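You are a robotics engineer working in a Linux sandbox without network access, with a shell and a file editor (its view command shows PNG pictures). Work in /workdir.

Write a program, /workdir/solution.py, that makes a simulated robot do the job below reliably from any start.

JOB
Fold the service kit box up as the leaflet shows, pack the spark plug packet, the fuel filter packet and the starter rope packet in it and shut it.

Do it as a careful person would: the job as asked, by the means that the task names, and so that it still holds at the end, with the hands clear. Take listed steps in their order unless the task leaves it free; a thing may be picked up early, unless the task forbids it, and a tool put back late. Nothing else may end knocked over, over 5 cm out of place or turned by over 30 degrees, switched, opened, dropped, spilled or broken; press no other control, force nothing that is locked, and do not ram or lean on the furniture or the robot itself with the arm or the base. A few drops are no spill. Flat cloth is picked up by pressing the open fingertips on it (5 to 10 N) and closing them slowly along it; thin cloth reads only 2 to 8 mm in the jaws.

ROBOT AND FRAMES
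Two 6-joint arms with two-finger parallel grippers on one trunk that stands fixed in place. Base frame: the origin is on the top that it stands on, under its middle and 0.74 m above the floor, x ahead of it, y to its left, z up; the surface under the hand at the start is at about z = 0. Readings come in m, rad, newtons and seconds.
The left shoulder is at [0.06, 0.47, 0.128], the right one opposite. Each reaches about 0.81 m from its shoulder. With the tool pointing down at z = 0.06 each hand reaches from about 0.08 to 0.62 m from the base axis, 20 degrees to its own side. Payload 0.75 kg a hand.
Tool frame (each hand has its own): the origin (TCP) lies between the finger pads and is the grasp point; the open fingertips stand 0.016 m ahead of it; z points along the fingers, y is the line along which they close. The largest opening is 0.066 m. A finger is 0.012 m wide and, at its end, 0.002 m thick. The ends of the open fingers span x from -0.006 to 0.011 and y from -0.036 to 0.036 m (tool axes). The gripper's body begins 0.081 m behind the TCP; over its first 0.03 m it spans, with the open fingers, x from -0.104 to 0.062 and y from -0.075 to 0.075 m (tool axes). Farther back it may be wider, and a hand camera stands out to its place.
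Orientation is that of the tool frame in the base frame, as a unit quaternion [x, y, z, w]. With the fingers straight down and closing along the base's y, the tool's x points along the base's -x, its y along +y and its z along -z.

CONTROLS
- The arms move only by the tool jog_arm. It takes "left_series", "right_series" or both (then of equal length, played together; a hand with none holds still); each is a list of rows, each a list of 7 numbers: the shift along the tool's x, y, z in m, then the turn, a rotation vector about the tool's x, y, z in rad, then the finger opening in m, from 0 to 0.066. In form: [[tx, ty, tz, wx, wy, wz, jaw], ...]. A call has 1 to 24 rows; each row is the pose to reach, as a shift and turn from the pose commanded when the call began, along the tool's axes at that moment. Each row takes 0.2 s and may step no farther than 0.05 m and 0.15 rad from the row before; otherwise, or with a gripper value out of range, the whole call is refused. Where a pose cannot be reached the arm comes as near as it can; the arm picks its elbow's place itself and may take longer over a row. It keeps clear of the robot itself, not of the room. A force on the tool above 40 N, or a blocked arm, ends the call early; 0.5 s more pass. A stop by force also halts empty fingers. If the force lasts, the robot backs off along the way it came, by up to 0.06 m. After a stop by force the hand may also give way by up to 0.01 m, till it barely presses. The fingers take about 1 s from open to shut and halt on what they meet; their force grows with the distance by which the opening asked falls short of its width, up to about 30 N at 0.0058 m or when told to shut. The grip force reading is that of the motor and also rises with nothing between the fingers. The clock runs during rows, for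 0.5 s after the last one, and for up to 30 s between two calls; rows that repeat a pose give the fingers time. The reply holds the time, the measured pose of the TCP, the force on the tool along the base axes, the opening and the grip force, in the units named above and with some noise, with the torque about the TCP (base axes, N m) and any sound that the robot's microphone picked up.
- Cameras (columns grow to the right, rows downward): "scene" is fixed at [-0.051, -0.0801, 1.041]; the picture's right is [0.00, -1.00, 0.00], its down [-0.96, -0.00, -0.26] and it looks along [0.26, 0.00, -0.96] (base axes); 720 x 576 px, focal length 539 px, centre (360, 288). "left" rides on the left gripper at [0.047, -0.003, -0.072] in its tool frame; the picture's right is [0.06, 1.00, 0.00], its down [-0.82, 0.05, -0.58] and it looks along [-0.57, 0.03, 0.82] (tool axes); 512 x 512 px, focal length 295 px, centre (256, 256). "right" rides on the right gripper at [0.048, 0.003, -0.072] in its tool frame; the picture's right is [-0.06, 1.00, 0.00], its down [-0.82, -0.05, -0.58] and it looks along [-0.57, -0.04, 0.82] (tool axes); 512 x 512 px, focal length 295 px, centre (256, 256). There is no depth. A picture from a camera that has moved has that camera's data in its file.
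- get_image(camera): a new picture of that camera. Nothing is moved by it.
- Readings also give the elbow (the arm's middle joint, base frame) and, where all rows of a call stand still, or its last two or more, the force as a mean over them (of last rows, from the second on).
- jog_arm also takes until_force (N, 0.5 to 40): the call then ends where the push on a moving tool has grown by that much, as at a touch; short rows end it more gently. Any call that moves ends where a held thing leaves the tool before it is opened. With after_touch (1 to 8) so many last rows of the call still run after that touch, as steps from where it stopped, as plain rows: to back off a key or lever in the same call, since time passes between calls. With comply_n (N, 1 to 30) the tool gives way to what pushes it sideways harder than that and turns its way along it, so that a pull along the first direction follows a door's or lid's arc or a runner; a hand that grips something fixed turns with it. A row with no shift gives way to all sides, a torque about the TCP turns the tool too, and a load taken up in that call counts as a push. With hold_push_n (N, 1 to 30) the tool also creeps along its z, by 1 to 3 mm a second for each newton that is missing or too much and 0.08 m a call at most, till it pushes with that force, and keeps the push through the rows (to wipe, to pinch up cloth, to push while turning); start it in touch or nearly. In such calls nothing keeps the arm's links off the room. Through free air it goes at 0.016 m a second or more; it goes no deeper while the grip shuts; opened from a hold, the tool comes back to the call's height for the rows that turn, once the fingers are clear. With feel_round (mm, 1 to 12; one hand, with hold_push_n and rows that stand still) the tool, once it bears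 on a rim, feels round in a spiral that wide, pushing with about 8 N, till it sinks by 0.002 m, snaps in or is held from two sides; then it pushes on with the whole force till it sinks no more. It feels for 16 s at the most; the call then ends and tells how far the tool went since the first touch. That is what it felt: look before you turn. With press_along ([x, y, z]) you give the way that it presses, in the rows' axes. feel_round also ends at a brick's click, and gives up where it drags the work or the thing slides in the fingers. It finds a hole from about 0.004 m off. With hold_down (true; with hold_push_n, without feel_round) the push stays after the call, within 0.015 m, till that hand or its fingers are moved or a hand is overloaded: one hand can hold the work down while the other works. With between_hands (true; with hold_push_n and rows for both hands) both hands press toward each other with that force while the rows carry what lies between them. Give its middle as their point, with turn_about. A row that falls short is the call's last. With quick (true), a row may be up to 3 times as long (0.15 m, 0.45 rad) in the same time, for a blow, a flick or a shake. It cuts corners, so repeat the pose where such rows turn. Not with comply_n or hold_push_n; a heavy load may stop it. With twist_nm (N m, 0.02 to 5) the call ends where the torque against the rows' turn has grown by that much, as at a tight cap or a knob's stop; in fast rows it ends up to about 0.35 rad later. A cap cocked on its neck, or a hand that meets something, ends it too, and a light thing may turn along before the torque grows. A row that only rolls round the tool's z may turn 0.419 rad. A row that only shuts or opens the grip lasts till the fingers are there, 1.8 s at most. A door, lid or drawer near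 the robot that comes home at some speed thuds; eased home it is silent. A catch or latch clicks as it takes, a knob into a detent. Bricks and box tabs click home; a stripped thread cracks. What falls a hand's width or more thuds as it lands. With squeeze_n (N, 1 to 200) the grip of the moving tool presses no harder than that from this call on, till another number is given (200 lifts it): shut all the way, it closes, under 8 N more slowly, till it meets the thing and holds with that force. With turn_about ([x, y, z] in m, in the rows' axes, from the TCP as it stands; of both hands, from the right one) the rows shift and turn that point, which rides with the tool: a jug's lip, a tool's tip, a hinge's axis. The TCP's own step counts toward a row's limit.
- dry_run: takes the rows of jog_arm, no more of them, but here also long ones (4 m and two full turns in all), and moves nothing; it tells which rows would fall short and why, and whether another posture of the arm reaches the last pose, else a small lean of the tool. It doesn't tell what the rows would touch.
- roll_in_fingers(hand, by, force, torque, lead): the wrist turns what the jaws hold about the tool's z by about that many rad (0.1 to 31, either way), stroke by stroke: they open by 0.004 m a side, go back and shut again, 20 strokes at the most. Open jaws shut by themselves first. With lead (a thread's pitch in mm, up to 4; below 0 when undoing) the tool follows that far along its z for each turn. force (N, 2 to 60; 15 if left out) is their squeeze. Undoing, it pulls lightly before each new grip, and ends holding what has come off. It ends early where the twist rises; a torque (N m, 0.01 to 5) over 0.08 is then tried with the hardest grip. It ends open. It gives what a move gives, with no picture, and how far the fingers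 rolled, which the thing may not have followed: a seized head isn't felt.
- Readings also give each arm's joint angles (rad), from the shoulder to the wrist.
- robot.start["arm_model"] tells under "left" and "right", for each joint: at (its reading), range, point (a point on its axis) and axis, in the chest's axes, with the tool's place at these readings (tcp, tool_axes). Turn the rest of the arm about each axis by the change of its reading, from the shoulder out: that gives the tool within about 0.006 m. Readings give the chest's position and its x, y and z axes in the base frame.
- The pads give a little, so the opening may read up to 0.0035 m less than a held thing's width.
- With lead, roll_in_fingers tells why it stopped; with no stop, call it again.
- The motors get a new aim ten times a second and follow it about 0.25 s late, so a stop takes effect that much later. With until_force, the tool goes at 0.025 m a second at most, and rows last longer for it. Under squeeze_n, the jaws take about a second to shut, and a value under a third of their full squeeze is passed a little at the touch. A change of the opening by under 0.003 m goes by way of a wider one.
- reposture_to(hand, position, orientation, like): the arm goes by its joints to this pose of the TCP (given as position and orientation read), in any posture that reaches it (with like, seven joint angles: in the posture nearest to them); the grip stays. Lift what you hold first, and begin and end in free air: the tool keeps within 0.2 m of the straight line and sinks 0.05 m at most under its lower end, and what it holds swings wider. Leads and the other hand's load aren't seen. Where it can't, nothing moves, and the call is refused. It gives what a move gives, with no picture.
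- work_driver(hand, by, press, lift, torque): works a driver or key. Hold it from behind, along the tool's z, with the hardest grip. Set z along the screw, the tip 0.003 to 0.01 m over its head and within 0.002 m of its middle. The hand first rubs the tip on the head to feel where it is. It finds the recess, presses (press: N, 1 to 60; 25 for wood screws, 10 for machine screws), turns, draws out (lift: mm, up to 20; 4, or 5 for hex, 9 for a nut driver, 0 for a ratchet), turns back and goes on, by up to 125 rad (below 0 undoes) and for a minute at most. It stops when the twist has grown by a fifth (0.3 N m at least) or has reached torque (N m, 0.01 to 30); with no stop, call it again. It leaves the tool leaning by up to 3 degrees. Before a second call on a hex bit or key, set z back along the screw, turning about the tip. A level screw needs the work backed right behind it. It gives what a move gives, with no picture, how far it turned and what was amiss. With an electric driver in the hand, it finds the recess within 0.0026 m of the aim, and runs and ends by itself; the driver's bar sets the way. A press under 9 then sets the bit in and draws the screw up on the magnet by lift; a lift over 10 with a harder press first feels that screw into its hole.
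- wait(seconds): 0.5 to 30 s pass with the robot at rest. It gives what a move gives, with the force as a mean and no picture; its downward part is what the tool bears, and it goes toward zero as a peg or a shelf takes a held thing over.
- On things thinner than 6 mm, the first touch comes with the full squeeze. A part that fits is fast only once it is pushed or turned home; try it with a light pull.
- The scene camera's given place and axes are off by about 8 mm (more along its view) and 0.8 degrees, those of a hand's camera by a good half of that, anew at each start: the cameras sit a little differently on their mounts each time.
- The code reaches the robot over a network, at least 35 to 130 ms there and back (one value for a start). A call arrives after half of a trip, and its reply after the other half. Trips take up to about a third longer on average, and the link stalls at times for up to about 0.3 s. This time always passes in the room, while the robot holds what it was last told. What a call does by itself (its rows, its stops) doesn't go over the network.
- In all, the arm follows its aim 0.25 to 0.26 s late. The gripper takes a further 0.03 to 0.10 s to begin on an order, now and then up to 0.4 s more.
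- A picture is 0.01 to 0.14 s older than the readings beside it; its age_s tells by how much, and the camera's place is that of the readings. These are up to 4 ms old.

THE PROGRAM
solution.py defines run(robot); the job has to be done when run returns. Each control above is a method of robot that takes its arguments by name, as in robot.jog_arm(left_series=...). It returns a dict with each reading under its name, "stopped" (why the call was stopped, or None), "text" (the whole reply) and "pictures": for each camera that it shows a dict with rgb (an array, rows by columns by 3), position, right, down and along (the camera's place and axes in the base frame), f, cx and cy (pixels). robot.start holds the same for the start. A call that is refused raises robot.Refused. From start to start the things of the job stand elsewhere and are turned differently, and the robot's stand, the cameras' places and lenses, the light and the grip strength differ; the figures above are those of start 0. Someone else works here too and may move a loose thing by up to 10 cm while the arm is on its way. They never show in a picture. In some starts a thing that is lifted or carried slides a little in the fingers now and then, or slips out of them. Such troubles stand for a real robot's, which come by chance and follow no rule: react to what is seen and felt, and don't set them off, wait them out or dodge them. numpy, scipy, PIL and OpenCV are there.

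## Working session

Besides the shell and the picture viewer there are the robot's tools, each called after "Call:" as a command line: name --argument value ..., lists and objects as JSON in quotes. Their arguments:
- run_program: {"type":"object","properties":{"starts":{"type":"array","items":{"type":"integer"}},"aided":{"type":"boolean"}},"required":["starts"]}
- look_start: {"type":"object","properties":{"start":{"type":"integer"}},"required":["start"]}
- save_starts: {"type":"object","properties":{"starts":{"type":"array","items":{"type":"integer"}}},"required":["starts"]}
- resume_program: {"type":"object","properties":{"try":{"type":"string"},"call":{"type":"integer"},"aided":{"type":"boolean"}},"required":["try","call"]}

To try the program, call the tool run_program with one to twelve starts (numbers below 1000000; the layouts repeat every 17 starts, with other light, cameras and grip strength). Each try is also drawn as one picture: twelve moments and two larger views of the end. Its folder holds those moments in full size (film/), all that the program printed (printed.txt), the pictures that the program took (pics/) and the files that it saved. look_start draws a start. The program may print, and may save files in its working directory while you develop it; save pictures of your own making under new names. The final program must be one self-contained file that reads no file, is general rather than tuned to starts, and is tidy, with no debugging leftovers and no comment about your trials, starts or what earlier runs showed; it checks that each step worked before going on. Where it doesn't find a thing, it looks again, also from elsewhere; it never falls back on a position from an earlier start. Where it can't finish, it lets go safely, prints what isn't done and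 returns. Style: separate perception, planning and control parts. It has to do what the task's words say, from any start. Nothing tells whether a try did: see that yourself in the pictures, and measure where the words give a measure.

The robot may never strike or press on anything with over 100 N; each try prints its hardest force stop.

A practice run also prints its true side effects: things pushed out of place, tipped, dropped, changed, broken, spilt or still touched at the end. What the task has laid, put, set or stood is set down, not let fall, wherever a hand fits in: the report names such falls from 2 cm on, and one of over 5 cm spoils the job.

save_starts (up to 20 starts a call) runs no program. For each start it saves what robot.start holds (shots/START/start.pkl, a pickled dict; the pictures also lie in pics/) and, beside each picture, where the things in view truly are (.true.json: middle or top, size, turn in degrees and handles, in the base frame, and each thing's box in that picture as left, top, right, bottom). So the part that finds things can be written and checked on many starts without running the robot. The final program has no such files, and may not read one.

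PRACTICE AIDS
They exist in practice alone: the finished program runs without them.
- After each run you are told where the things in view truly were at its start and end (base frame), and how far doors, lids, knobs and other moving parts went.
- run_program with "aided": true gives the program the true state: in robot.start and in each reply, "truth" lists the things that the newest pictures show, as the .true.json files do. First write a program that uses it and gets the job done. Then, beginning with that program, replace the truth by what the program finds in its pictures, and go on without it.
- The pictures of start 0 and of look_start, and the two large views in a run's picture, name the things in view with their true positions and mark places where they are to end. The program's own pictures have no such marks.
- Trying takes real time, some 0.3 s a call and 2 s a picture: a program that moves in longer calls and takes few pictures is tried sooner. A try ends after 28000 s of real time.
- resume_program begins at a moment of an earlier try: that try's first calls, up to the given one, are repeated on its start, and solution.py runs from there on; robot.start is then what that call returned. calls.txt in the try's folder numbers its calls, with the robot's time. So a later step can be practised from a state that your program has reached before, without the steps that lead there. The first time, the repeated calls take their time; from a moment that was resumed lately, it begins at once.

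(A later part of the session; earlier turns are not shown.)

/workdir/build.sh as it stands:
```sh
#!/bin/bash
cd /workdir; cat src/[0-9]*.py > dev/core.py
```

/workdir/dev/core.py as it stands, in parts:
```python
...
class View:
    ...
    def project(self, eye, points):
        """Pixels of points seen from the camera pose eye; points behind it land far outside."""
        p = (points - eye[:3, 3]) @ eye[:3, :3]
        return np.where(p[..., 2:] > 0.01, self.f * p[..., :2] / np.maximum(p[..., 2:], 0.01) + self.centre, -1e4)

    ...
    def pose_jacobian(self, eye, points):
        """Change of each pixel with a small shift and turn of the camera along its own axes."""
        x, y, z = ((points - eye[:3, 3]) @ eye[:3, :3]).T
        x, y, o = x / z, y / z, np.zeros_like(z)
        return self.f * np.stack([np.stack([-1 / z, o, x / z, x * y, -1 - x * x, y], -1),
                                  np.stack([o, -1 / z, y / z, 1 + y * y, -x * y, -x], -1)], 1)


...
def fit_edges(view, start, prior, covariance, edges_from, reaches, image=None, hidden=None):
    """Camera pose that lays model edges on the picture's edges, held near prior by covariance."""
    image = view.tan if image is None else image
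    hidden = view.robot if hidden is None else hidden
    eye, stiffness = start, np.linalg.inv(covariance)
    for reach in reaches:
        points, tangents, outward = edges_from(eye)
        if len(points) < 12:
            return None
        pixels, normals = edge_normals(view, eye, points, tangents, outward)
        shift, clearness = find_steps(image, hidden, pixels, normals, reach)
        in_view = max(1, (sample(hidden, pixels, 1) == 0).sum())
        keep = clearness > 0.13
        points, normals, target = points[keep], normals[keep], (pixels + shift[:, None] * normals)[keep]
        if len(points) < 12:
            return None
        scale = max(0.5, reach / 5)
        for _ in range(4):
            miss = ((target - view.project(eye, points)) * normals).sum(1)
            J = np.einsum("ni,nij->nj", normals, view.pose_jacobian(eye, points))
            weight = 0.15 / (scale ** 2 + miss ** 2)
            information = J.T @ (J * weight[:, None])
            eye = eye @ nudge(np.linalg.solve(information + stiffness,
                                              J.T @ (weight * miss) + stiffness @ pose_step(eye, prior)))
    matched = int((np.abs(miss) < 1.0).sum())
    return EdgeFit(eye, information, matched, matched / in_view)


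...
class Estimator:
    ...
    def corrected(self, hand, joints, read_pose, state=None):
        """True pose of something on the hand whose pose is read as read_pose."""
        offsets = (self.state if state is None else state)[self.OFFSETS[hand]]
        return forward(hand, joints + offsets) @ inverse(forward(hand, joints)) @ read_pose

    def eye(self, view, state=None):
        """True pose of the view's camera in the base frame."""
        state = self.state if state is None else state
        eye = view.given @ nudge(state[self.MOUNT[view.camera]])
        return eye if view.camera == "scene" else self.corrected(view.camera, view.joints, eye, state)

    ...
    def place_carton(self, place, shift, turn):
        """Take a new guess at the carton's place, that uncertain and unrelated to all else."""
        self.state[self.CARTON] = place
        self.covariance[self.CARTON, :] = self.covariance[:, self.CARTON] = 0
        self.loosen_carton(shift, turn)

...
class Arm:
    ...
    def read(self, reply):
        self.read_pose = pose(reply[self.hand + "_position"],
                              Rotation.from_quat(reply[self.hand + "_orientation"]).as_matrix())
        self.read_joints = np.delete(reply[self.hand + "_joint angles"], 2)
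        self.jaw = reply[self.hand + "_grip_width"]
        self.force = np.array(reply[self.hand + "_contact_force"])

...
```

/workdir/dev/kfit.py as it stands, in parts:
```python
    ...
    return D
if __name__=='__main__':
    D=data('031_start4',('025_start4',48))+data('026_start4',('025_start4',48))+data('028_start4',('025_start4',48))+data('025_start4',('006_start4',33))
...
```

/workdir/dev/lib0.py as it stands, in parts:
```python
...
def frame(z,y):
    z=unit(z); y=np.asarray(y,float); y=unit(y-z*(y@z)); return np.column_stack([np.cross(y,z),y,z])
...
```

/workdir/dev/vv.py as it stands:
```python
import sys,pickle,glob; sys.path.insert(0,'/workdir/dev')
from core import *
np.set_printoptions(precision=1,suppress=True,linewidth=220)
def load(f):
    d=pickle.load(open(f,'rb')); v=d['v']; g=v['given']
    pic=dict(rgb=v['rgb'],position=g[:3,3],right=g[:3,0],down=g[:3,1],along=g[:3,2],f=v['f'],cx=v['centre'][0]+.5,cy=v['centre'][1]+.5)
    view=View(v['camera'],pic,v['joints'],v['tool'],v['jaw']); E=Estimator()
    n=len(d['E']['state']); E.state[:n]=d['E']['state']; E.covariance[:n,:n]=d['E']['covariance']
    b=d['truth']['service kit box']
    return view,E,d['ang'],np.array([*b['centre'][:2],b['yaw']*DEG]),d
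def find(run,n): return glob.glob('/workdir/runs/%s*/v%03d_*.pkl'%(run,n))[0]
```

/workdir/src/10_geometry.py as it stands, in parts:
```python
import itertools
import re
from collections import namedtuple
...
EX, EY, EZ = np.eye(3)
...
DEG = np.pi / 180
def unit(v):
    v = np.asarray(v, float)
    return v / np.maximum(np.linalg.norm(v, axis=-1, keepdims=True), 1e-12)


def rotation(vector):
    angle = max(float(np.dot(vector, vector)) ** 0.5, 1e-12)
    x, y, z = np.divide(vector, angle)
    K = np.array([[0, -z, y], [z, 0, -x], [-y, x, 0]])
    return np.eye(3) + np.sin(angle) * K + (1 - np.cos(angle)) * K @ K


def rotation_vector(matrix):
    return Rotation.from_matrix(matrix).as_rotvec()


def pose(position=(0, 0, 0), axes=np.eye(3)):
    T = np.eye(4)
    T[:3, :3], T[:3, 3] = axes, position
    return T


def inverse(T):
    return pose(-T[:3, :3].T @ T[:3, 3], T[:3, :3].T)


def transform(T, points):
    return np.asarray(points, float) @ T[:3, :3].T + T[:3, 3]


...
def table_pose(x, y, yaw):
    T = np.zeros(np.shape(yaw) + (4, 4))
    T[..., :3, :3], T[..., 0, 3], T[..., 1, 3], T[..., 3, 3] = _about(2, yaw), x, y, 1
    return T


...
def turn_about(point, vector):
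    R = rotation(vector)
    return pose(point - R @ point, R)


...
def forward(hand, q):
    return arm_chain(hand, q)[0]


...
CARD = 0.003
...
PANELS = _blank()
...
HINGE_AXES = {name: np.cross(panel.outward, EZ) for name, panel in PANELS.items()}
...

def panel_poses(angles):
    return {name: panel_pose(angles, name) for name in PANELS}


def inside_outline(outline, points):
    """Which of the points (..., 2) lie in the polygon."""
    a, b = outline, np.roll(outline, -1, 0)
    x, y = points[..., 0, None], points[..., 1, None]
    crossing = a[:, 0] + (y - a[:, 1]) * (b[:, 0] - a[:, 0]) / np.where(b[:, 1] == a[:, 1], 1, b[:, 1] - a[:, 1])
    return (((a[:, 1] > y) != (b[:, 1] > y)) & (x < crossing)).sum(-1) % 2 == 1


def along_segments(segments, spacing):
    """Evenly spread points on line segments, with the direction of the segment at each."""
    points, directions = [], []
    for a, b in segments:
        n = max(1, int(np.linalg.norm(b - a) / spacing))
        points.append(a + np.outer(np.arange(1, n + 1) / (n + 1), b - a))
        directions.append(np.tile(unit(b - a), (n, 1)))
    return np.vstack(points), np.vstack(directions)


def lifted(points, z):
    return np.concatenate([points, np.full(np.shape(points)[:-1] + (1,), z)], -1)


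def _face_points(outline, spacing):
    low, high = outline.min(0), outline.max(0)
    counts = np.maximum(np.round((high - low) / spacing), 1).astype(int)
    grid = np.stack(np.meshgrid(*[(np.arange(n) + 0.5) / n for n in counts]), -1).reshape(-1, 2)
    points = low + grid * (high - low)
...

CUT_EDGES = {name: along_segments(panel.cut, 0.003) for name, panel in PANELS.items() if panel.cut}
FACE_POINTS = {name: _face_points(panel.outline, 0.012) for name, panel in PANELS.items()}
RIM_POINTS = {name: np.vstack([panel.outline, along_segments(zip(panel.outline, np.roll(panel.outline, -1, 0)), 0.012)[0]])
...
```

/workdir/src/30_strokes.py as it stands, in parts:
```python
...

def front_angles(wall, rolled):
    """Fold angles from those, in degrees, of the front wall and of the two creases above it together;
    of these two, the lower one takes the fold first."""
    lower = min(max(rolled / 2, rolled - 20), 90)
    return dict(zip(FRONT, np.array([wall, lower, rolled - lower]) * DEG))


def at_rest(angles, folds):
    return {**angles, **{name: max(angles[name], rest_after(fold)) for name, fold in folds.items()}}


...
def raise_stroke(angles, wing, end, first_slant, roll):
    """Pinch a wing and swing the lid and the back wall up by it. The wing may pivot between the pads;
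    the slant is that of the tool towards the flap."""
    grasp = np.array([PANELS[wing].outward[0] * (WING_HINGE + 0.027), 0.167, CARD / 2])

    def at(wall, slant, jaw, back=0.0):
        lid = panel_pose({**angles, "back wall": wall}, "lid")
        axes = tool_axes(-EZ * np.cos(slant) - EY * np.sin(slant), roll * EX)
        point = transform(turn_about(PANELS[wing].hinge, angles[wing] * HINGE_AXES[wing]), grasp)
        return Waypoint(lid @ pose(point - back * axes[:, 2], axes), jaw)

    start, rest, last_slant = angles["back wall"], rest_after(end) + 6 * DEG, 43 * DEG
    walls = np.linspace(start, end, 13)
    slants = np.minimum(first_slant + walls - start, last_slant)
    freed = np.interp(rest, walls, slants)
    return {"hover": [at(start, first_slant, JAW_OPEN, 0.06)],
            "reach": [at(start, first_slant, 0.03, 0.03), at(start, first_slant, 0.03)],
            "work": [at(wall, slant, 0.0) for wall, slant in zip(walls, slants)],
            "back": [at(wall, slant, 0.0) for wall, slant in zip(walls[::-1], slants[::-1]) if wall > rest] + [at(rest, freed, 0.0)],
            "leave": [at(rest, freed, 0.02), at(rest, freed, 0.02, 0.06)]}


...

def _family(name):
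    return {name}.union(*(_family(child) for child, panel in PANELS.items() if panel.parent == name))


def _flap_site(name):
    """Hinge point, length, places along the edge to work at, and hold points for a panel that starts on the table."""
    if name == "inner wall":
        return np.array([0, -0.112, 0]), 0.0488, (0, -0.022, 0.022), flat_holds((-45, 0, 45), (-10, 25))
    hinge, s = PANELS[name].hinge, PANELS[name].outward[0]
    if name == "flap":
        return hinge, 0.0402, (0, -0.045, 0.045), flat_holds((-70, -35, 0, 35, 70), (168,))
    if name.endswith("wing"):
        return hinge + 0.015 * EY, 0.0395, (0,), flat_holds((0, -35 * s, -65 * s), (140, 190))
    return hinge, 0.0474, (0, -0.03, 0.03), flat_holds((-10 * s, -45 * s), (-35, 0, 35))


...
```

View /workdir/v/m.png

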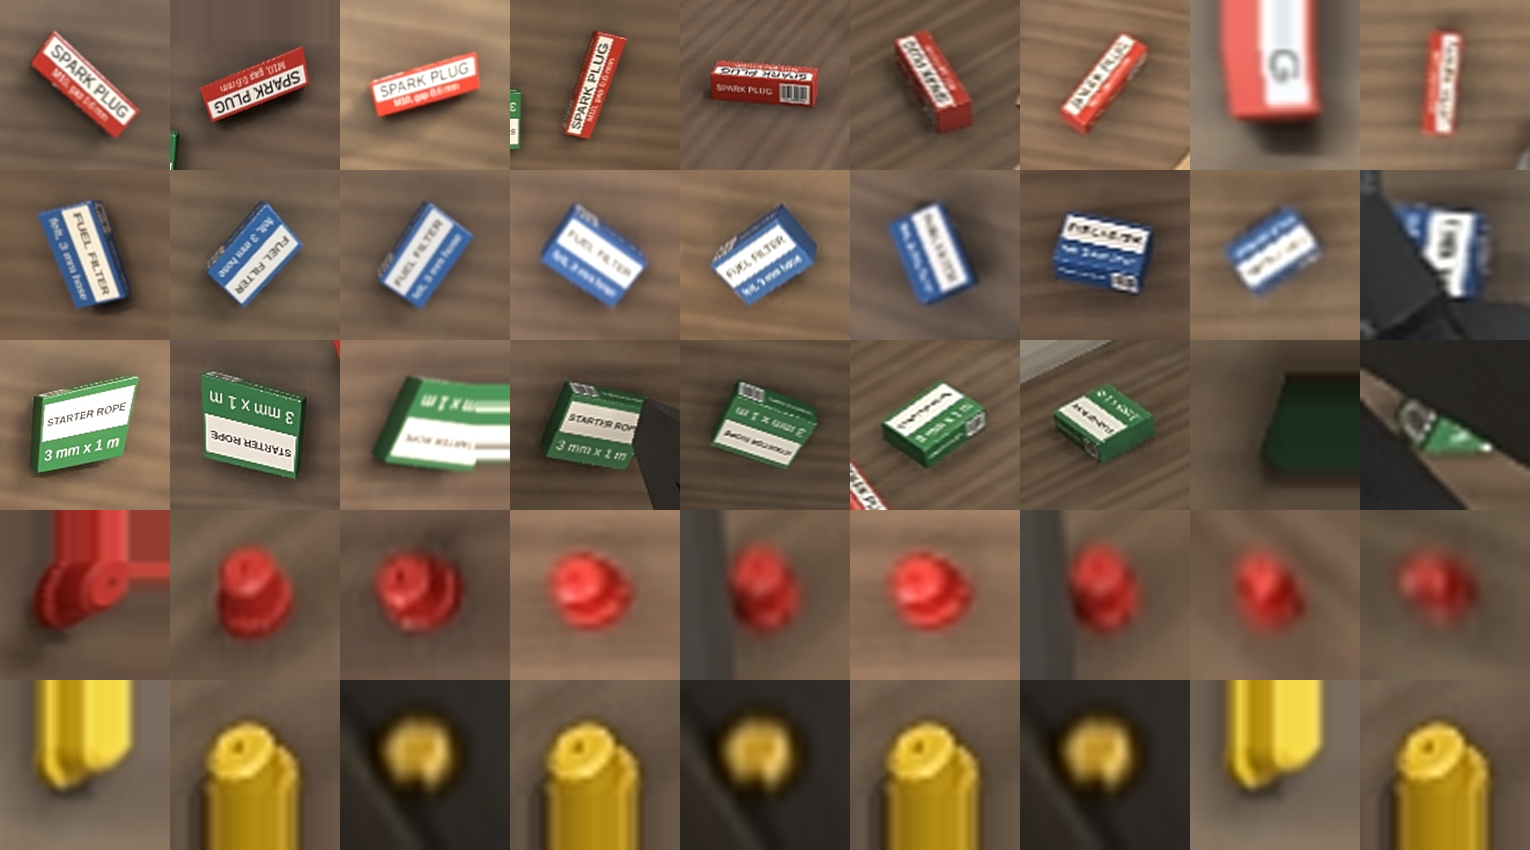

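```bash
cd /workdir && cp src/20_perception.py dev/old_perception.txt && cat > src/20_perception.py <<'E'
# ======================================================================================
# Perception: the carton, and with it the errors of the arms and cameras
# ======================================================================================


class View:
    """One picture with its camera's data as given, and the maps drawn from it."""

    DIRECTIONS = 8

    def __init__(self, camera, picture, joints=None, tool=None):
        self.camera, self.joints, self.tool = camera, joints, tool
        axes = np.column_stack([picture["right"], picture["down"], picture["along"]])
        self.given = pose(picture["position"], Rotation.from_matrix(axes).as_matrix())
        self.f, self.centre = picture["f"], np.array([picture["cx"], picture["cy"]]) - 0.5
        self.rgb = np.ascontiguousarray(picture["rgb"])
        self.size = np.array(self.rgb.shape[1::-1])
        r, g, b = self.logarithms(1.5)
        dark = (self.rgb.max(2) < 115) & (np.abs(r - b) < 0.2) & (np.abs(r - g) < 0.14)
        self.robot = grown(cv2.morphologyEx(np.uint8(dark), cv2.MORPH_OPEN, np.ones((5, 5))), 3)
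        # wood, paper and robot are alike in this mix of colours, in any light; card stands out
        yellowness = 2 * g - r - b
        self.card = (yellowness > np.percentile(yellowness, 25) + 0.06) & (r - g > 0.03) & ~self.robot

    def logarithms(self, blur):
        return np.moveaxis(np.log(cv2.GaussianBlur(np.float32(self.rgb), (0, 0), blur) + 10), 2, 0)

    @functools.cached_property
    def edge_distances(self):
        """For each direction, the distance from each pixel to the nearest edge on card that runs across that direction."""
        r, g, b = self.logarithms(0.7)
        dx, dy = (cv2.Sobel(np.dstack([(r + g) / 2, 2 * (g - b), 0 * b]), -1, *order, scale=125) for order in ((1, 0), (0, 1)))
        edges = (cv2.Canny(np.int16(dx), np.int16(dy), 28, 55, L2gradient=True) > 0) & grown(self.card, 3)
        doubled = np.arctan2(2 * (dx * dy).sum(2), (dx * dx - dy * dy).sum(2))
        return np.array([cv2.distanceTransform(np.uint8(~(edges & (np.cos(doubled - 2 * np.pi * k / self.DIRECTIONS) > 0.72))), cv2.DIST_L2, 3)
                         for k in range(self.DIRECTIONS)], np.float16)

    def project(self, eye, points):
        """Pixels of points seen from the camera pose eye; points behind it land far outside."""
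        p = (points - eye[:3, 3]) @ eye[:3, :3]
        return np.where(p[..., 2:] > 0.01, self.f * p[..., :2] / np.maximum(p[..., 2:], 0.01) + self.centre, -1e4)

    def on_plane(self, eye, pixels, z):
        rays = lifted((np.asarray(pixels, float) - self.centre) / self.f, 1.0) @ eye[:3, :3].T
        return eye[:3, 3] + rays * (z - eye[2, 3]) / np.minimum(rays[..., 2:], -1e-3)

    def shows(self, pixels, border=3):
        return ((pixels > border) & (pixels < self.size - 1 - border)).all(-1)

    def cells(self, pixels):
        """Rows and columns of pixels, and which of them are in the picture and not on the robot."""
        columns, rows = np.moveaxis(np.clip(pixels + 0.5, 0, self.size - 1).astype(int), -1, 0)
        return rows, columns, self.shows(pixels) & ~self.robot[rows, columns]

    def votes(self, mask, pixels):
        """1 for pixels in the mask, -1 for others, and 0 for those that cannot be seen."""
        rows, columns, clear = self.cells(pixels)
        return (2.0 * mask[rows, columns] - 1) * clear

    def edge_votes(self, pixels, normals, within):
        """Like votes, for lying within so many pixels of an edge that runs across normals."""
        rows, columns, clear = self.cells(pixels)
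        directions = np.round(np.arctan2(normals[:, 1], normals[:, 0]) * self.DIRECTIONS / np.pi).astype(int) % self.DIRECTIONS
        return (1 - 1.6 * np.minimum(np.float32(self.edge_distances[directions, rows, columns]) / within, 1) ** 2) * clear

    def pose_jacobian(self, eye, points):
        """Change of each pixel with a small shift and turn of the camera along its own axes."""
        x, y, z = ((points - eye[:3, 3]) @ eye[:3, :3]).T
        x, y, o = x / z, y / z, np.zeros_like(z)
        return self.f * np.stack([np.stack([-1 / z, o, x / z, x * y, -1 - x * x, y], -1),
                                  np.stack([o, -1 / z, y / z, 1 + y * y, -x * y, -x], -1)], 1)

    def find_steps(self, pixels, normals, reach):
        """Distance along each normal to the likeliest step in colour, and how clear that step is."""
        offsets = np.arange(-reach - 1.5, reach + 1.6, 0.5)
        lines = (pixels[:, None] + offsets[:, None] * normals[:, None])[:, :, None] + np.outer([-2, 0, 2], [-1, 1]) * normals[:, None, None, ::-1]
        lines = np.float32(lines).reshape(len(pixels), -1, 2)
        colours = cv2.remap(np.float32(self.rgb), lines[..., 0], lines[..., 1], cv2.INTER_LINEAR, borderMode=cv2.BORDER_REPLICATE)
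        values = colours.reshape(len(pixels), -1, 3, 3).mean(2) @ np.array([[0.25, 0.25, 0], [0.5, 0.5, -1.2]]).T
        steps = np.linalg.norm(values[:, 2:] - values[:, :-2], axis=-1) / (values[..., 0].mean(1, keepdims=True) + 10)
        before, here, after, offsets = steps[:, :-2], steps[:, 1:-1], steps[:, 2:], offsets[2:-2]
        appeal = np.where((here >= before) & (here > after), np.minimum(here, 0.25), 0) * np.exp(-2 * (offsets / reach) ** 2)
        best = np.arange(len(pixels)), appeal.argmax(1)
        curve = np.minimum(before[best] - 2 * here[best] + after[best], -1e-6)
        return offsets[best[1]] + 0.25 * np.clip((before[best] - after[best]) / curve, -1, 1), here[best] * (appeal[best] > 0)


def grown(mask, pixels):
    return cv2.dilate(np.uint8(mask), np.ones((2 * pixels + 1,) * 2)) > 0


def nudge(step):
    return pose(step[:3], rotation(step[3:]))


def pose_step(A, B):
    D = inverse(A) @ B
    return np.r_[D[:3, 3], rotation_vector(D[:3, :3])]


Edges = namedtuple("Edges", "points panels pixels normals weights")


def projected(view, eye, points, tangents, panels):
    """Those of these edge points that the picture has room for; points that crowd together in it weigh less."""
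    pixels = view.project(eye, points)
    along = view.project(eye, points + Shape.SPACING * tangents) - pixels
    edges = Edges(points, panels, pixels, unit(along[:, ::-1] * [1, -1]), np.minimum(np.linalg.norm(along, axis=1) / 4, 1))
    return Edges(*(column[view.cells(pixels)[2]] for column in edges))


def _blank_lines(spacing):
    """Points on both borders of each cut edge and each crease: position, tangent, panel's number, and the side of the crease."""
    rows = []
    for number, (name, panel) in enumerate(PANELS.items()):
        lines = [(panel.cut, z, 0) for z in (0.0, CARD) if panel.cut]
        if panel.parent:
            axis = HINGE_AXES[name][:2]
            span = (panel.outline - panel.hinge[:2])[(panel.outline - panel.hinge[:2]) @ panel.outward[:2] < 0.002] @ axis
            lines += [([panel.hinge[:2] + np.outer([span.min(), span.max()], axis)], CARD / 2, side) for side in (1, -1)]
        for segments, z, side in lines:
            points, tangents = along_segments(segments, spacing)
            rows.append(np.column_stack([lifted(points, z), lifted(tangents, 0.0), np.tile([number, side], (len(points), 1))]))
    rows = np.vstack(rows)
    return rows[:, :3], rows[:, 3:6], rows[:, 6].astype(int), rows[:, 7]


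def _blank_map():
    """The number of the panel at each square millimetre of the flat blank."""
    grid = (np.stack(np.meshgrid(np.arange(600), np.arange(600), indexing="ij"), -1) - 299.5) / 1000
    numbers = np.full((600, 600), -1, np.int8)
    for number, panel in enumerate(PANELS.values()):
        numbers[inside_outline(panel.outline, grid)] = number
    return numbers


class Shape:
    """The carton at given fold angles, as a camera would see it."""

    SPACING = 0.004
    POINTS, TANGENTS, OWNERS, CREASE_SIDES = _blank_lines(SPACING)
    OUTWARD = np.array([panel.outward for panel in PANELS.values()])[OWNERS]
    MAP = _blank_map()
    GROUND = lifted(np.stack(np.meshgrid(np.arange(-0.18, 0.181, 0.012), np.arange(-0.2, 0.301, 0.012)), -1).reshape(-1, 2), 0.0)

    def __init__(self, angles):
        self.folds, self.poses = np.array([angles[name] for name in PANELS]), np.array(list(panel_poses(angles).values()))

    def hides(self, eye, points):
        """Which points have a panel between them and the camera."""
        local = (np.vstack([eye[:3, 3], points]) - self.poses[:, None, :3, 3]) @ self.poses[:, :3, :3] - CARD / 2 * EZ
        panels, crossing = np.nonzero(local[:, :1, 2] * local[:, 1:, 2] < 0)
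        a, b = local[panels, 0], local[panels, crossing + 1]
        x, y = np.clip((a + (b - a) * a[:, 2:] / (a[:, 2:] - b[:, 2:]))[:, :2] * 1000 + 300, 0, 599).astype(int).T
        return np.bincount(crossing[self.MAP[x, y] == panels], minlength=len(points)) > 0

    def edges(self, view, eye, names=PANELS):
        """The cut edges and bent creases of the named panels that the camera sees."""
        half = self.folds[self.OWNERS] / 2
        keep = np.array([name in names for name in PANELS])[self.OWNERS] & ((self.CREASE_SIDES == 0) | (np.abs(half) > 12 * DEG))
        half, sides, poses = half[keep, None], self.CREASE_SIDES[keep, None], self.poses[self.OWNERS[keep]]
        corner = CARD / 2 / np.where(sides * half > 0, np.maximum(np.cos(half), 0.5), 1)
        flat = self.POINTS[keep] + sides * corner * (self.OUTWARD[keep] * np.sin(half) + EZ * np.cos(half))
        points, tangents = (np.einsum("nij,nj->ni", poses[:, :3, :3], vectors) for vectors in (flat, self.TANGENTS[keep]))
        edges = projected(view, eye, points + poses[:, :3, 3], tangents, self.OWNERS[keep])
        seen = ~self.hides(eye, edges.points)
        return Edges(*(column[seen] for column in edges))

    def probes(self, eye):
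        """Points that must show card (sign 1), and points of the table round about that must not (sign -1)."""
        faces = np.vstack([transform(T, lifted(FACE_POINTS[name], CARD / 2)) for T, name in zip(self.poses, PANELS)])
        ground = self.GROUND[~self.hides(eye, self.GROUND)]
        ground = ground[cdist(ground[:, :2], faces[::3, :2]).min(1) < 0.05]
        return np.vstack([faces, ground]), np.r_[np.ones(len(faces)), -np.ones(len(ground))]

    def levers(self, edges):
        """How each edge point moves with each fold angle."""
        axes = np.array([T[:3, :3] @ HINGE_AXES[name] for T, name in zip(self.poses, PANELS)])
        hinges = np.array([transform(T, panel.hinge) for T, panel in zip(self.poses, PANELS.values())])
        return np.cross(axes, edges.points[:, None] - hinges) * CARRIES.T[edges.panels, :, None]


def _finger_edges():
    lines = [((8.5, 33, 15.5), (-1.5, 33, 15.5)), ((-2, 33, 13), (-6.8, 33, -14)), ((8.7, 35, 14.3), (13.2, 43.6, -8.3))]
    return along_segments([np.array(line) * [1e-3, s * 1e-3, 1e-3] for s in (-1, 1) for line in lines], 0.001)


Fit = namedtuple("Fit", "state covariance matched share unseen")


class Estimator:
    """Kalman filter over the arms' joint offsets, the cameras' mounting errors, and the carton's place and fold angles."""

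    OFFSETS = {"left": slice(0, 6), "right": slice(12, 18)}
    MOUNT = {"left": slice(6, 12), "right": slice(18, 24), "scene": slice(24, 30)}
    CARTON, FOLDS = slice(30, 33), slice(33, 33 + len(PANELS))
    PICTURE_NOISE = np.r_[[0.0006] * 3, [0.0025] * 3] ** 2
    FINGER_EDGES = _finger_edges()

    def __init__(self):
        arm = [0.015, 0.012, 0.012, 0.04, 0.04, 0.04, 0.004, 0.004, 0.006, 0.007, 0.007, 0.007]
        self.covariance = np.diag(np.array(arm + arm + [0.008, 0.008, 0.016, 0.012, 0.012, 0.012, 1, 1, 1] + [0.003] * len(PANELS)) ** 2)
        self.state = np.zeros(len(self.covariance))

    @property
    def carton(self):
        return table_pose(*self.state[self.CARTON])

    @property
    def angles(self):
        return self._angles(self.state)

    def _angles(self, state):
        return dict(zip(PANELS, state[self.FOLDS]))

    def doubt(self, name):
        """Standard deviation of a fold angle."""
        return np.sqrt(np.diag(self.covariance)[self.FOLDS][NUMBERS[name]])

    def offsets(self, hand):
        return self.state[self.OFFSETS[hand]]

    def corrected(self, hand, joints, read_pose, state=None):
        """True pose of something on the hand whose pose is read as read_pose."""
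        offsets = (self.state if state is None else state)[self.OFFSETS[hand]]
        return forward(hand, joints + offsets) @ inverse(forward(hand, joints)) @ read_pose

    def eye(self, view, state=None):
        """True pose of the view's camera in the base frame."""
        state = self.state if state is None else state
        eye = view.given @ nudge(state[self.MOUNT[view.camera]])
        return eye if view.camera == "scene" else self.corrected(view.camera, view.joints, eye, state)

    def carton_eye(self, view, state):
        return inverse(table_pose(*state[self.CARTON])) @ self.eye(view, state)

    # ---- what is known without looking ----

    def _assume(self, indices, values, spreads):
        self.state[indices] = values
        self.covariance[indices, :] = self.covariance[:, indices] = 0
        self.covariance[indices, indices] = np.square(spreads)

    def place_carton(self, place, shift, turn):
        """Take a new guess at the carton's place, that uncertain and unrelated to all else."""
        self._assume(np.r_[self.CARTON], place, [shift, shift, turn])

    def expect_folds(self, angles, spread):
        for name, angle in angles.items():
            self._assume(self.FOLDS.start + NUMBERS[name], angle, spread)

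    def loosen(self, shift, turn, fold=0.0):
        """The carton may have moved by about so much; a crease that has been bent may have, too."""
        folds = fold * np.where(np.abs(self.state[self.FOLDS]) > 2 * DEG, 1, 0.3) * (np.arange(len(PANELS)) > 0)
        self.covariance[30:, 30:] += np.diag(np.r_[shift, shift, turn, folds] ** 2)

    # ---- what the pictures tell ----

    def _eye_jacobian(self, predict, view, state):
        eye, H = predict(view, state), np.zeros((6, len(state)))
        for k in np.r_[self.OFFSETS.get(view.camera, slice(0, 0)), self.MOUNT[view.camera], self.CARTON]:
            H[:, k] = pose_step(eye, predict(view, state + 1e-5 * (np.arange(len(state)) == k))) / 1e-5
        return H

    def _aligned(self, view, state, names):
        """The state that best lays the carton on the picture, by a narrowing random search over what is uncertain of its pose."""
        eye, shape, draw = self.carton_eye(view, state), Shape(self._angles(state)), np.random.default_rng(0)
        edges, (probes, signs) = shape.edges(view, eye, names), shape.probes(eye)
        inside = view.shows(view.project(eye, probes), -40)
        if len(edges.points) < 12:
            return state
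        edges = Edges(*(column[::1 + len(edges.points) // 250] for column in edges))
        probes, signs = (column[inside][::1 + inside.sum() // 350] for column in (probes, signs))
        root = np.linalg.cholesky(self.covariance + 1e-12 * np.eye(len(state)))
        eye_moves = self._eye_jacobian(self.carton_eye, view, state) @ root
        edge_moves, probe_moves = view.pose_jacobian(eye, edges.points) @ eye_moves, view.pose_jacobian(eye, probes) @ eye_moves
        ways = np.linalg.svd(edge_moves.reshape(-1, len(state)), full_matrices=False)[2][:6]
        edge_moves, probe_moves, probe_pixels = edge_moves @ ways.T, probe_moves @ ways.T, view.project(eye, probes)
        best, scatter = np.zeros(6), np.eye(6) * 2.0
        for _ in range(7):
            tries = np.vstack([best, draw.multivariate_normal(best, scatter, 400)])
            shifts = np.einsum("nij,kj->kni", edge_moves, tries, optimize=True)
            blur = np.sqrt(shifts.var(0).sum(-1).mean())
            scores = (view.edge_votes(edges.pixels + shifts, edges.normals, max(2.0, 0.3 * blur)) @ edges.weights - (tries ** 2).sum(1)
                      + 0.5 * view.votes(view.card, probe_pixels + np.einsum("nij,kj->kni", probe_moves, tries, optimize=True)) @ signs)
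            elite = tries[np.argsort(-scores)[:30]]
            best, scatter = elite[0], np.cov(elite.T) + 0.05 * scatter
            if blur < 2:
                break
        return state + root @ ways.T @ best

    def _scanned(self, views, state, name, low, high):
        """The fold angle between low and high that lays a panel's edges on those in the pictures, or None if none stands out."""
        eyes, angles = [self.carton_eye(view, state) for view in views], self._angles(state)
        folds, scores = np.arange(low, high, (0.7 if name in ("back wall", "lid") else 1.5) * DEG), []
        for fold in folds:
            shape = Shape({**angles, **folded(name, fold)})
            found = [shape.edges(view, eye, set(folded(name, fold)) | ({"lid"} if name == "back wall" else set())) for view, eye in zip(views, eyes)]
            scores.append(sum(view.edge_votes(edges.pixels, edges.normals, 3) @ edges.weights for view, edges in zip(views, found)))
        best = np.argmax(scores)
        rival = np.where(np.abs(folds - folds[best]) > 10 * DEG, scores, 0).max()
        return folds[best] if scores[best] > 1.2 * rival + 3 else None

    def _refined(self, views, state, predict, edges_of, reaches):
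        """Iterated Kalman update from the distances between the model's edges and the pictures'; each picture has a small
        error of its own in the camera's pose."""
        n = len(state)
        x, mean = (np.r_[values, np.zeros(6 * len(views))] for values in (state, self.state))
        prior = np.diag(np.r_[np.zeros(n), np.tile(1 / self.PICTURE_NOISE, len(views))])
        prior[:n, :n] = np.linalg.inv(self.covariance)
        jacobians = [self._eye_jacobian(predict, view, state) for view in views]
        for reach in reaches:
            information, pull, matched, possible = prior.copy(), prior @ (mean - x), 0.0, 1.0
            for k, view in enumerate(views):
                own = slice(n + 6 * k, n + 6 * k + 6)
                eye = predict(view, x[:n]) @ nudge(x[own])
                edges, levers = edges_of(view, eye, x[:n])
                if not len(edges.points):
                    continue
                misses, clearness = view.find_steps(edges.pixels, edges.normals, reach)
                J = np.zeros((len(misses), len(x)))
                J[:, own] = np.einsum("ni,nij->nj", edges.normals, view.pose_jacobian(eye, edges.points))
                J[:, :n] = J[:, own] @ jacobians[k]
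                J[:, self.FOLDS] = -np.einsum("nj,nkj->nk", J[:, own][:, :3], levers @ eye[:3, :3])
                weights = edges.weights * np.clip(clearness / 0.05 - 0.8, 0, 1)
                matched, possible = matched + weights @ (np.abs(misses) < 1), possible + edges.weights.sum()
                weights = 0.15 * weights / (max(0.6, reach / 3) ** 2 + misses ** 2)
                information, pull = information + J.T @ (J * weights[:, None]), pull + J.T @ (weights * misses)
            x = x + np.linalg.solve(information, pull)
        return Fit(x[:n], np.linalg.inv(information)[:n, :n], matched, matched / possible, set())

    def fit_carton(self, views, scans=()):
        """What the views would make of the estimate; scans names panels, parents first, with the range in which to seek their angles."""
        def edges_of(view, eye, state):
            shape = Shape(self._angles(state))
            edges = shape.edges(view, eye)
            return edges, shape.levers(edges)

        steady = set(PANELS).difference(*(family(name) for name, _, _ in scans))
        state, unseen, expected = self._aligned(views[0], self.state.copy(), steady), set(), self.state.copy()
        for name, low, high in scans:
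            fold = self._scanned(views, state, name, low, high)
            if fold is None:
                unseen.add(name)
            for part, angle in folded(name, fold).items() if fold is not None else ():
                state[self.FOLDS.start + NUMBERS[part]] = self.state[self.FOLDS.start + NUMBERS[part]] = angle
        fit = self._refined(views, state, self.carton_eye, edges_of, (5, 4, 3, 3, 2.5, 2.5))
        self.state = expected
        return fit._replace(unseen=unseen)

    def accept(self, fit):
        self.state, self.covariance = fit.state, (fit.covariance + fit.covariance.T) / 2
E
python - <<'E'
s=open('/workdir/src/10_geometry.py').read()
s=s.replace('import itertools\n','import functools\nimport itertools\n')
a=s.index('def panel_poses('); b=s.index('def inside_outline')
s=s[:a]+'''def panel_poses(angles):
    poses = {"floor": np.eye(4)}
    for name, panel in list(PANELS.items())[1:]:
        poses[name] = poses[panel.parent] @ turn_about(panel.hinge, angles[name] * HINGE_AXES[name])
    return poses


def family(name):
    """A panel and all that hang on it."""
    return {name}.union(*(family(child) for child, panel in PANELS.items() if panel.parent == name))


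NUMBERS = {name: number for number, name in enumerate(PANELS)}
CARRIES = np.array([[part in family(name) and name != "floor" for part in PANELS] for name in PANELS])


def folded(name, fold):
    """The angles that make up a fold. The narrow wall top and the inner wall go together, under the latter's name;
    the lower of their creases takes the fold first."""
    if name != "inner wall":
        return {name: fold}
    lower = min(max(fold / 2, fold - 20 * DEG), 90 * DEG)
    return {"wall top": lower, "inner wall": fold - lower}


def fold_of(angles, name):
    return sum(angles[part] for part in folded(name, 0))


'''+s[b:]
s=s.replace('CUT_EDGES = {name: along_segments(panel.cut, 0.003) for name, panel in PANELS.items() if panel.cut}\n','')
open('/workdir/src/10_geometry.py','w').write(s)
s=open('/workdir/src/30_strokes.py').read()
a=s.index('def _family(name)'); b=s.index('def _flap_site')
s=s[:a]+s[b:]; s=s.replace('_family(','family(')
a=s.index('def front_angles'); b=s.index('def at_rest')
s=s[:a]+'''def front_angles(wall, rolled):
    """Fold angles from those, in degrees, of the front wall and of the two creases above it together."""
    return {"front wall": wall * DEG, **folded("inner wall", rolled * DEG)}


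'''+s[b:]
open('/workdir/src/30_strokes.py','w').write(s)
s=open('/workdir/dev/vv.py').read()
s=s.replace(",v['tool'],v['jaw'])",",v['tool'])")
open('/workdir/dev/vv.py','w').write(s)
E
./build.sh; cat > dev/o.py <<'E'
from vv import *
def draw(view,eye,ang,tag,k=1.3):
    e=Shape(ang).edges(view,eye); im=view.rgb[:,:,::-1].copy(); im[view.robot]=im[view.robot]*[1,1,.4]+[0,0,60]
    im=cv2.resize(im,None,fx=k,fy=k,interpolation=cv2.INTER_CUBIC)
    if len(e.points):
      m,c=view.find_steps(e.pixels,e.normals,2.5)
      for q,ok in zip(e.pixels,(abs(m)<1)&(c>.06)): cv2.circle(im,tuple(((q+.5)*k-.5).round().astype(int)),1,(0,255,0) if ok else (255,0,0),-1)
    cv2.putText(im,tag,(5,15),0,.5,(0,255,255)); return im
def sheet(ims,cols=3):
    h,w=max(i.shape[0] for i in ims),max(i.shape[1] for i in ims); ims=[np.pad(i,[(0,h-i.shape[0]),(0,w-i.shape[1]),(0,0)]) for i in ims]; ims+=[0*ims[0]]*(-len(ims)%cols)
    cv2.imwrite('/workdir/v/m.png',np.vstack([np.hstack(ims[i:i+cols]) for i in range(0,len(ims),cols)]))
if __name__=='__main__':
  ims=[]
  for a in sys.argv[1:]:
    r,n=a.split(':'); view,E,ang,place,d=load(find(r,int(n))); E.place_carton(place,.004,.03); E.expect_folds(ang,.03); E.expect_folds({'floor':0},1e-4)
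    import time; t=time.time(); f=E.fit_carton([view]); t=time.time()-t; E.accept(f)
    print(a,'%.2fs'%t,'%.0f %.2f'%f[2:4],(E.state[30:33]-place)*[1e3,1e3,1/DEG],{k:round((E.angles[k]-ang[k])/DEG,1) for k in PANELS if E.doubt(k)<.02 and k!='floor'})
    ims.append(draw(view,E.carton_eye(view,E.state),E.angles,a))
  sheet(ims)
E
python dev/o.py 043:076 043:108 044:172 045:233 050:366 060:445 | sed 's/np.float64//g'
```

```text
043:076 0.32s 330 0.79 [ 0.6 -2.1  0.1] {'front wall': (-0.2), 'back wall': (0.1), 'left side': (-0.2), 'left front ear': (-0.3), 'left back ear': (0.3), 'right side': (-0.3), 'right front ear': (0.3)}
043:108 0.33s 292 0.83 [ 0.2 -5.3 -0.4] {'back wall': (-0.1), 'lid': (0.0), 'left side': (0.2), 'left back ear': (0.4), 'right side': (-0.4), 'right back ear': (0.0)}
044:172 0.38s 154 0.71 [-0.3 -5.2 -0.3] {'left side': (0.1), 'left front ear': (-0.1), 'left back ear': (0.1), 'right side': (-0.2), 'right front ear': (0.4), 'right back ear': (0.3)}
045:233 0.49s 209 0.78 [ 1.6 -2.5 -0.5] {'front wall': (-0.3), 'right side': (0.2), 'right front ear': (0.2), 'right back ear': (0.5)}
050:366 0.25s 515 0.75 [ 0.5 -4.9 -0.8] {'front wall': (-0.3), 'back wall': (-0.0), 'lid': (-0.1), 'left side': (-0.1), 'left back ear': (0.4), 'left wing': (-0.6), 'right back ear': (-0.4)}
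060:445 0.17s 215 0.82 [ 1.  -2.8 -0.5] {'left back ear': (0.2), 'right side': (0.0), 'right back ear': (0.1), 'right wing': (0.1)}
```

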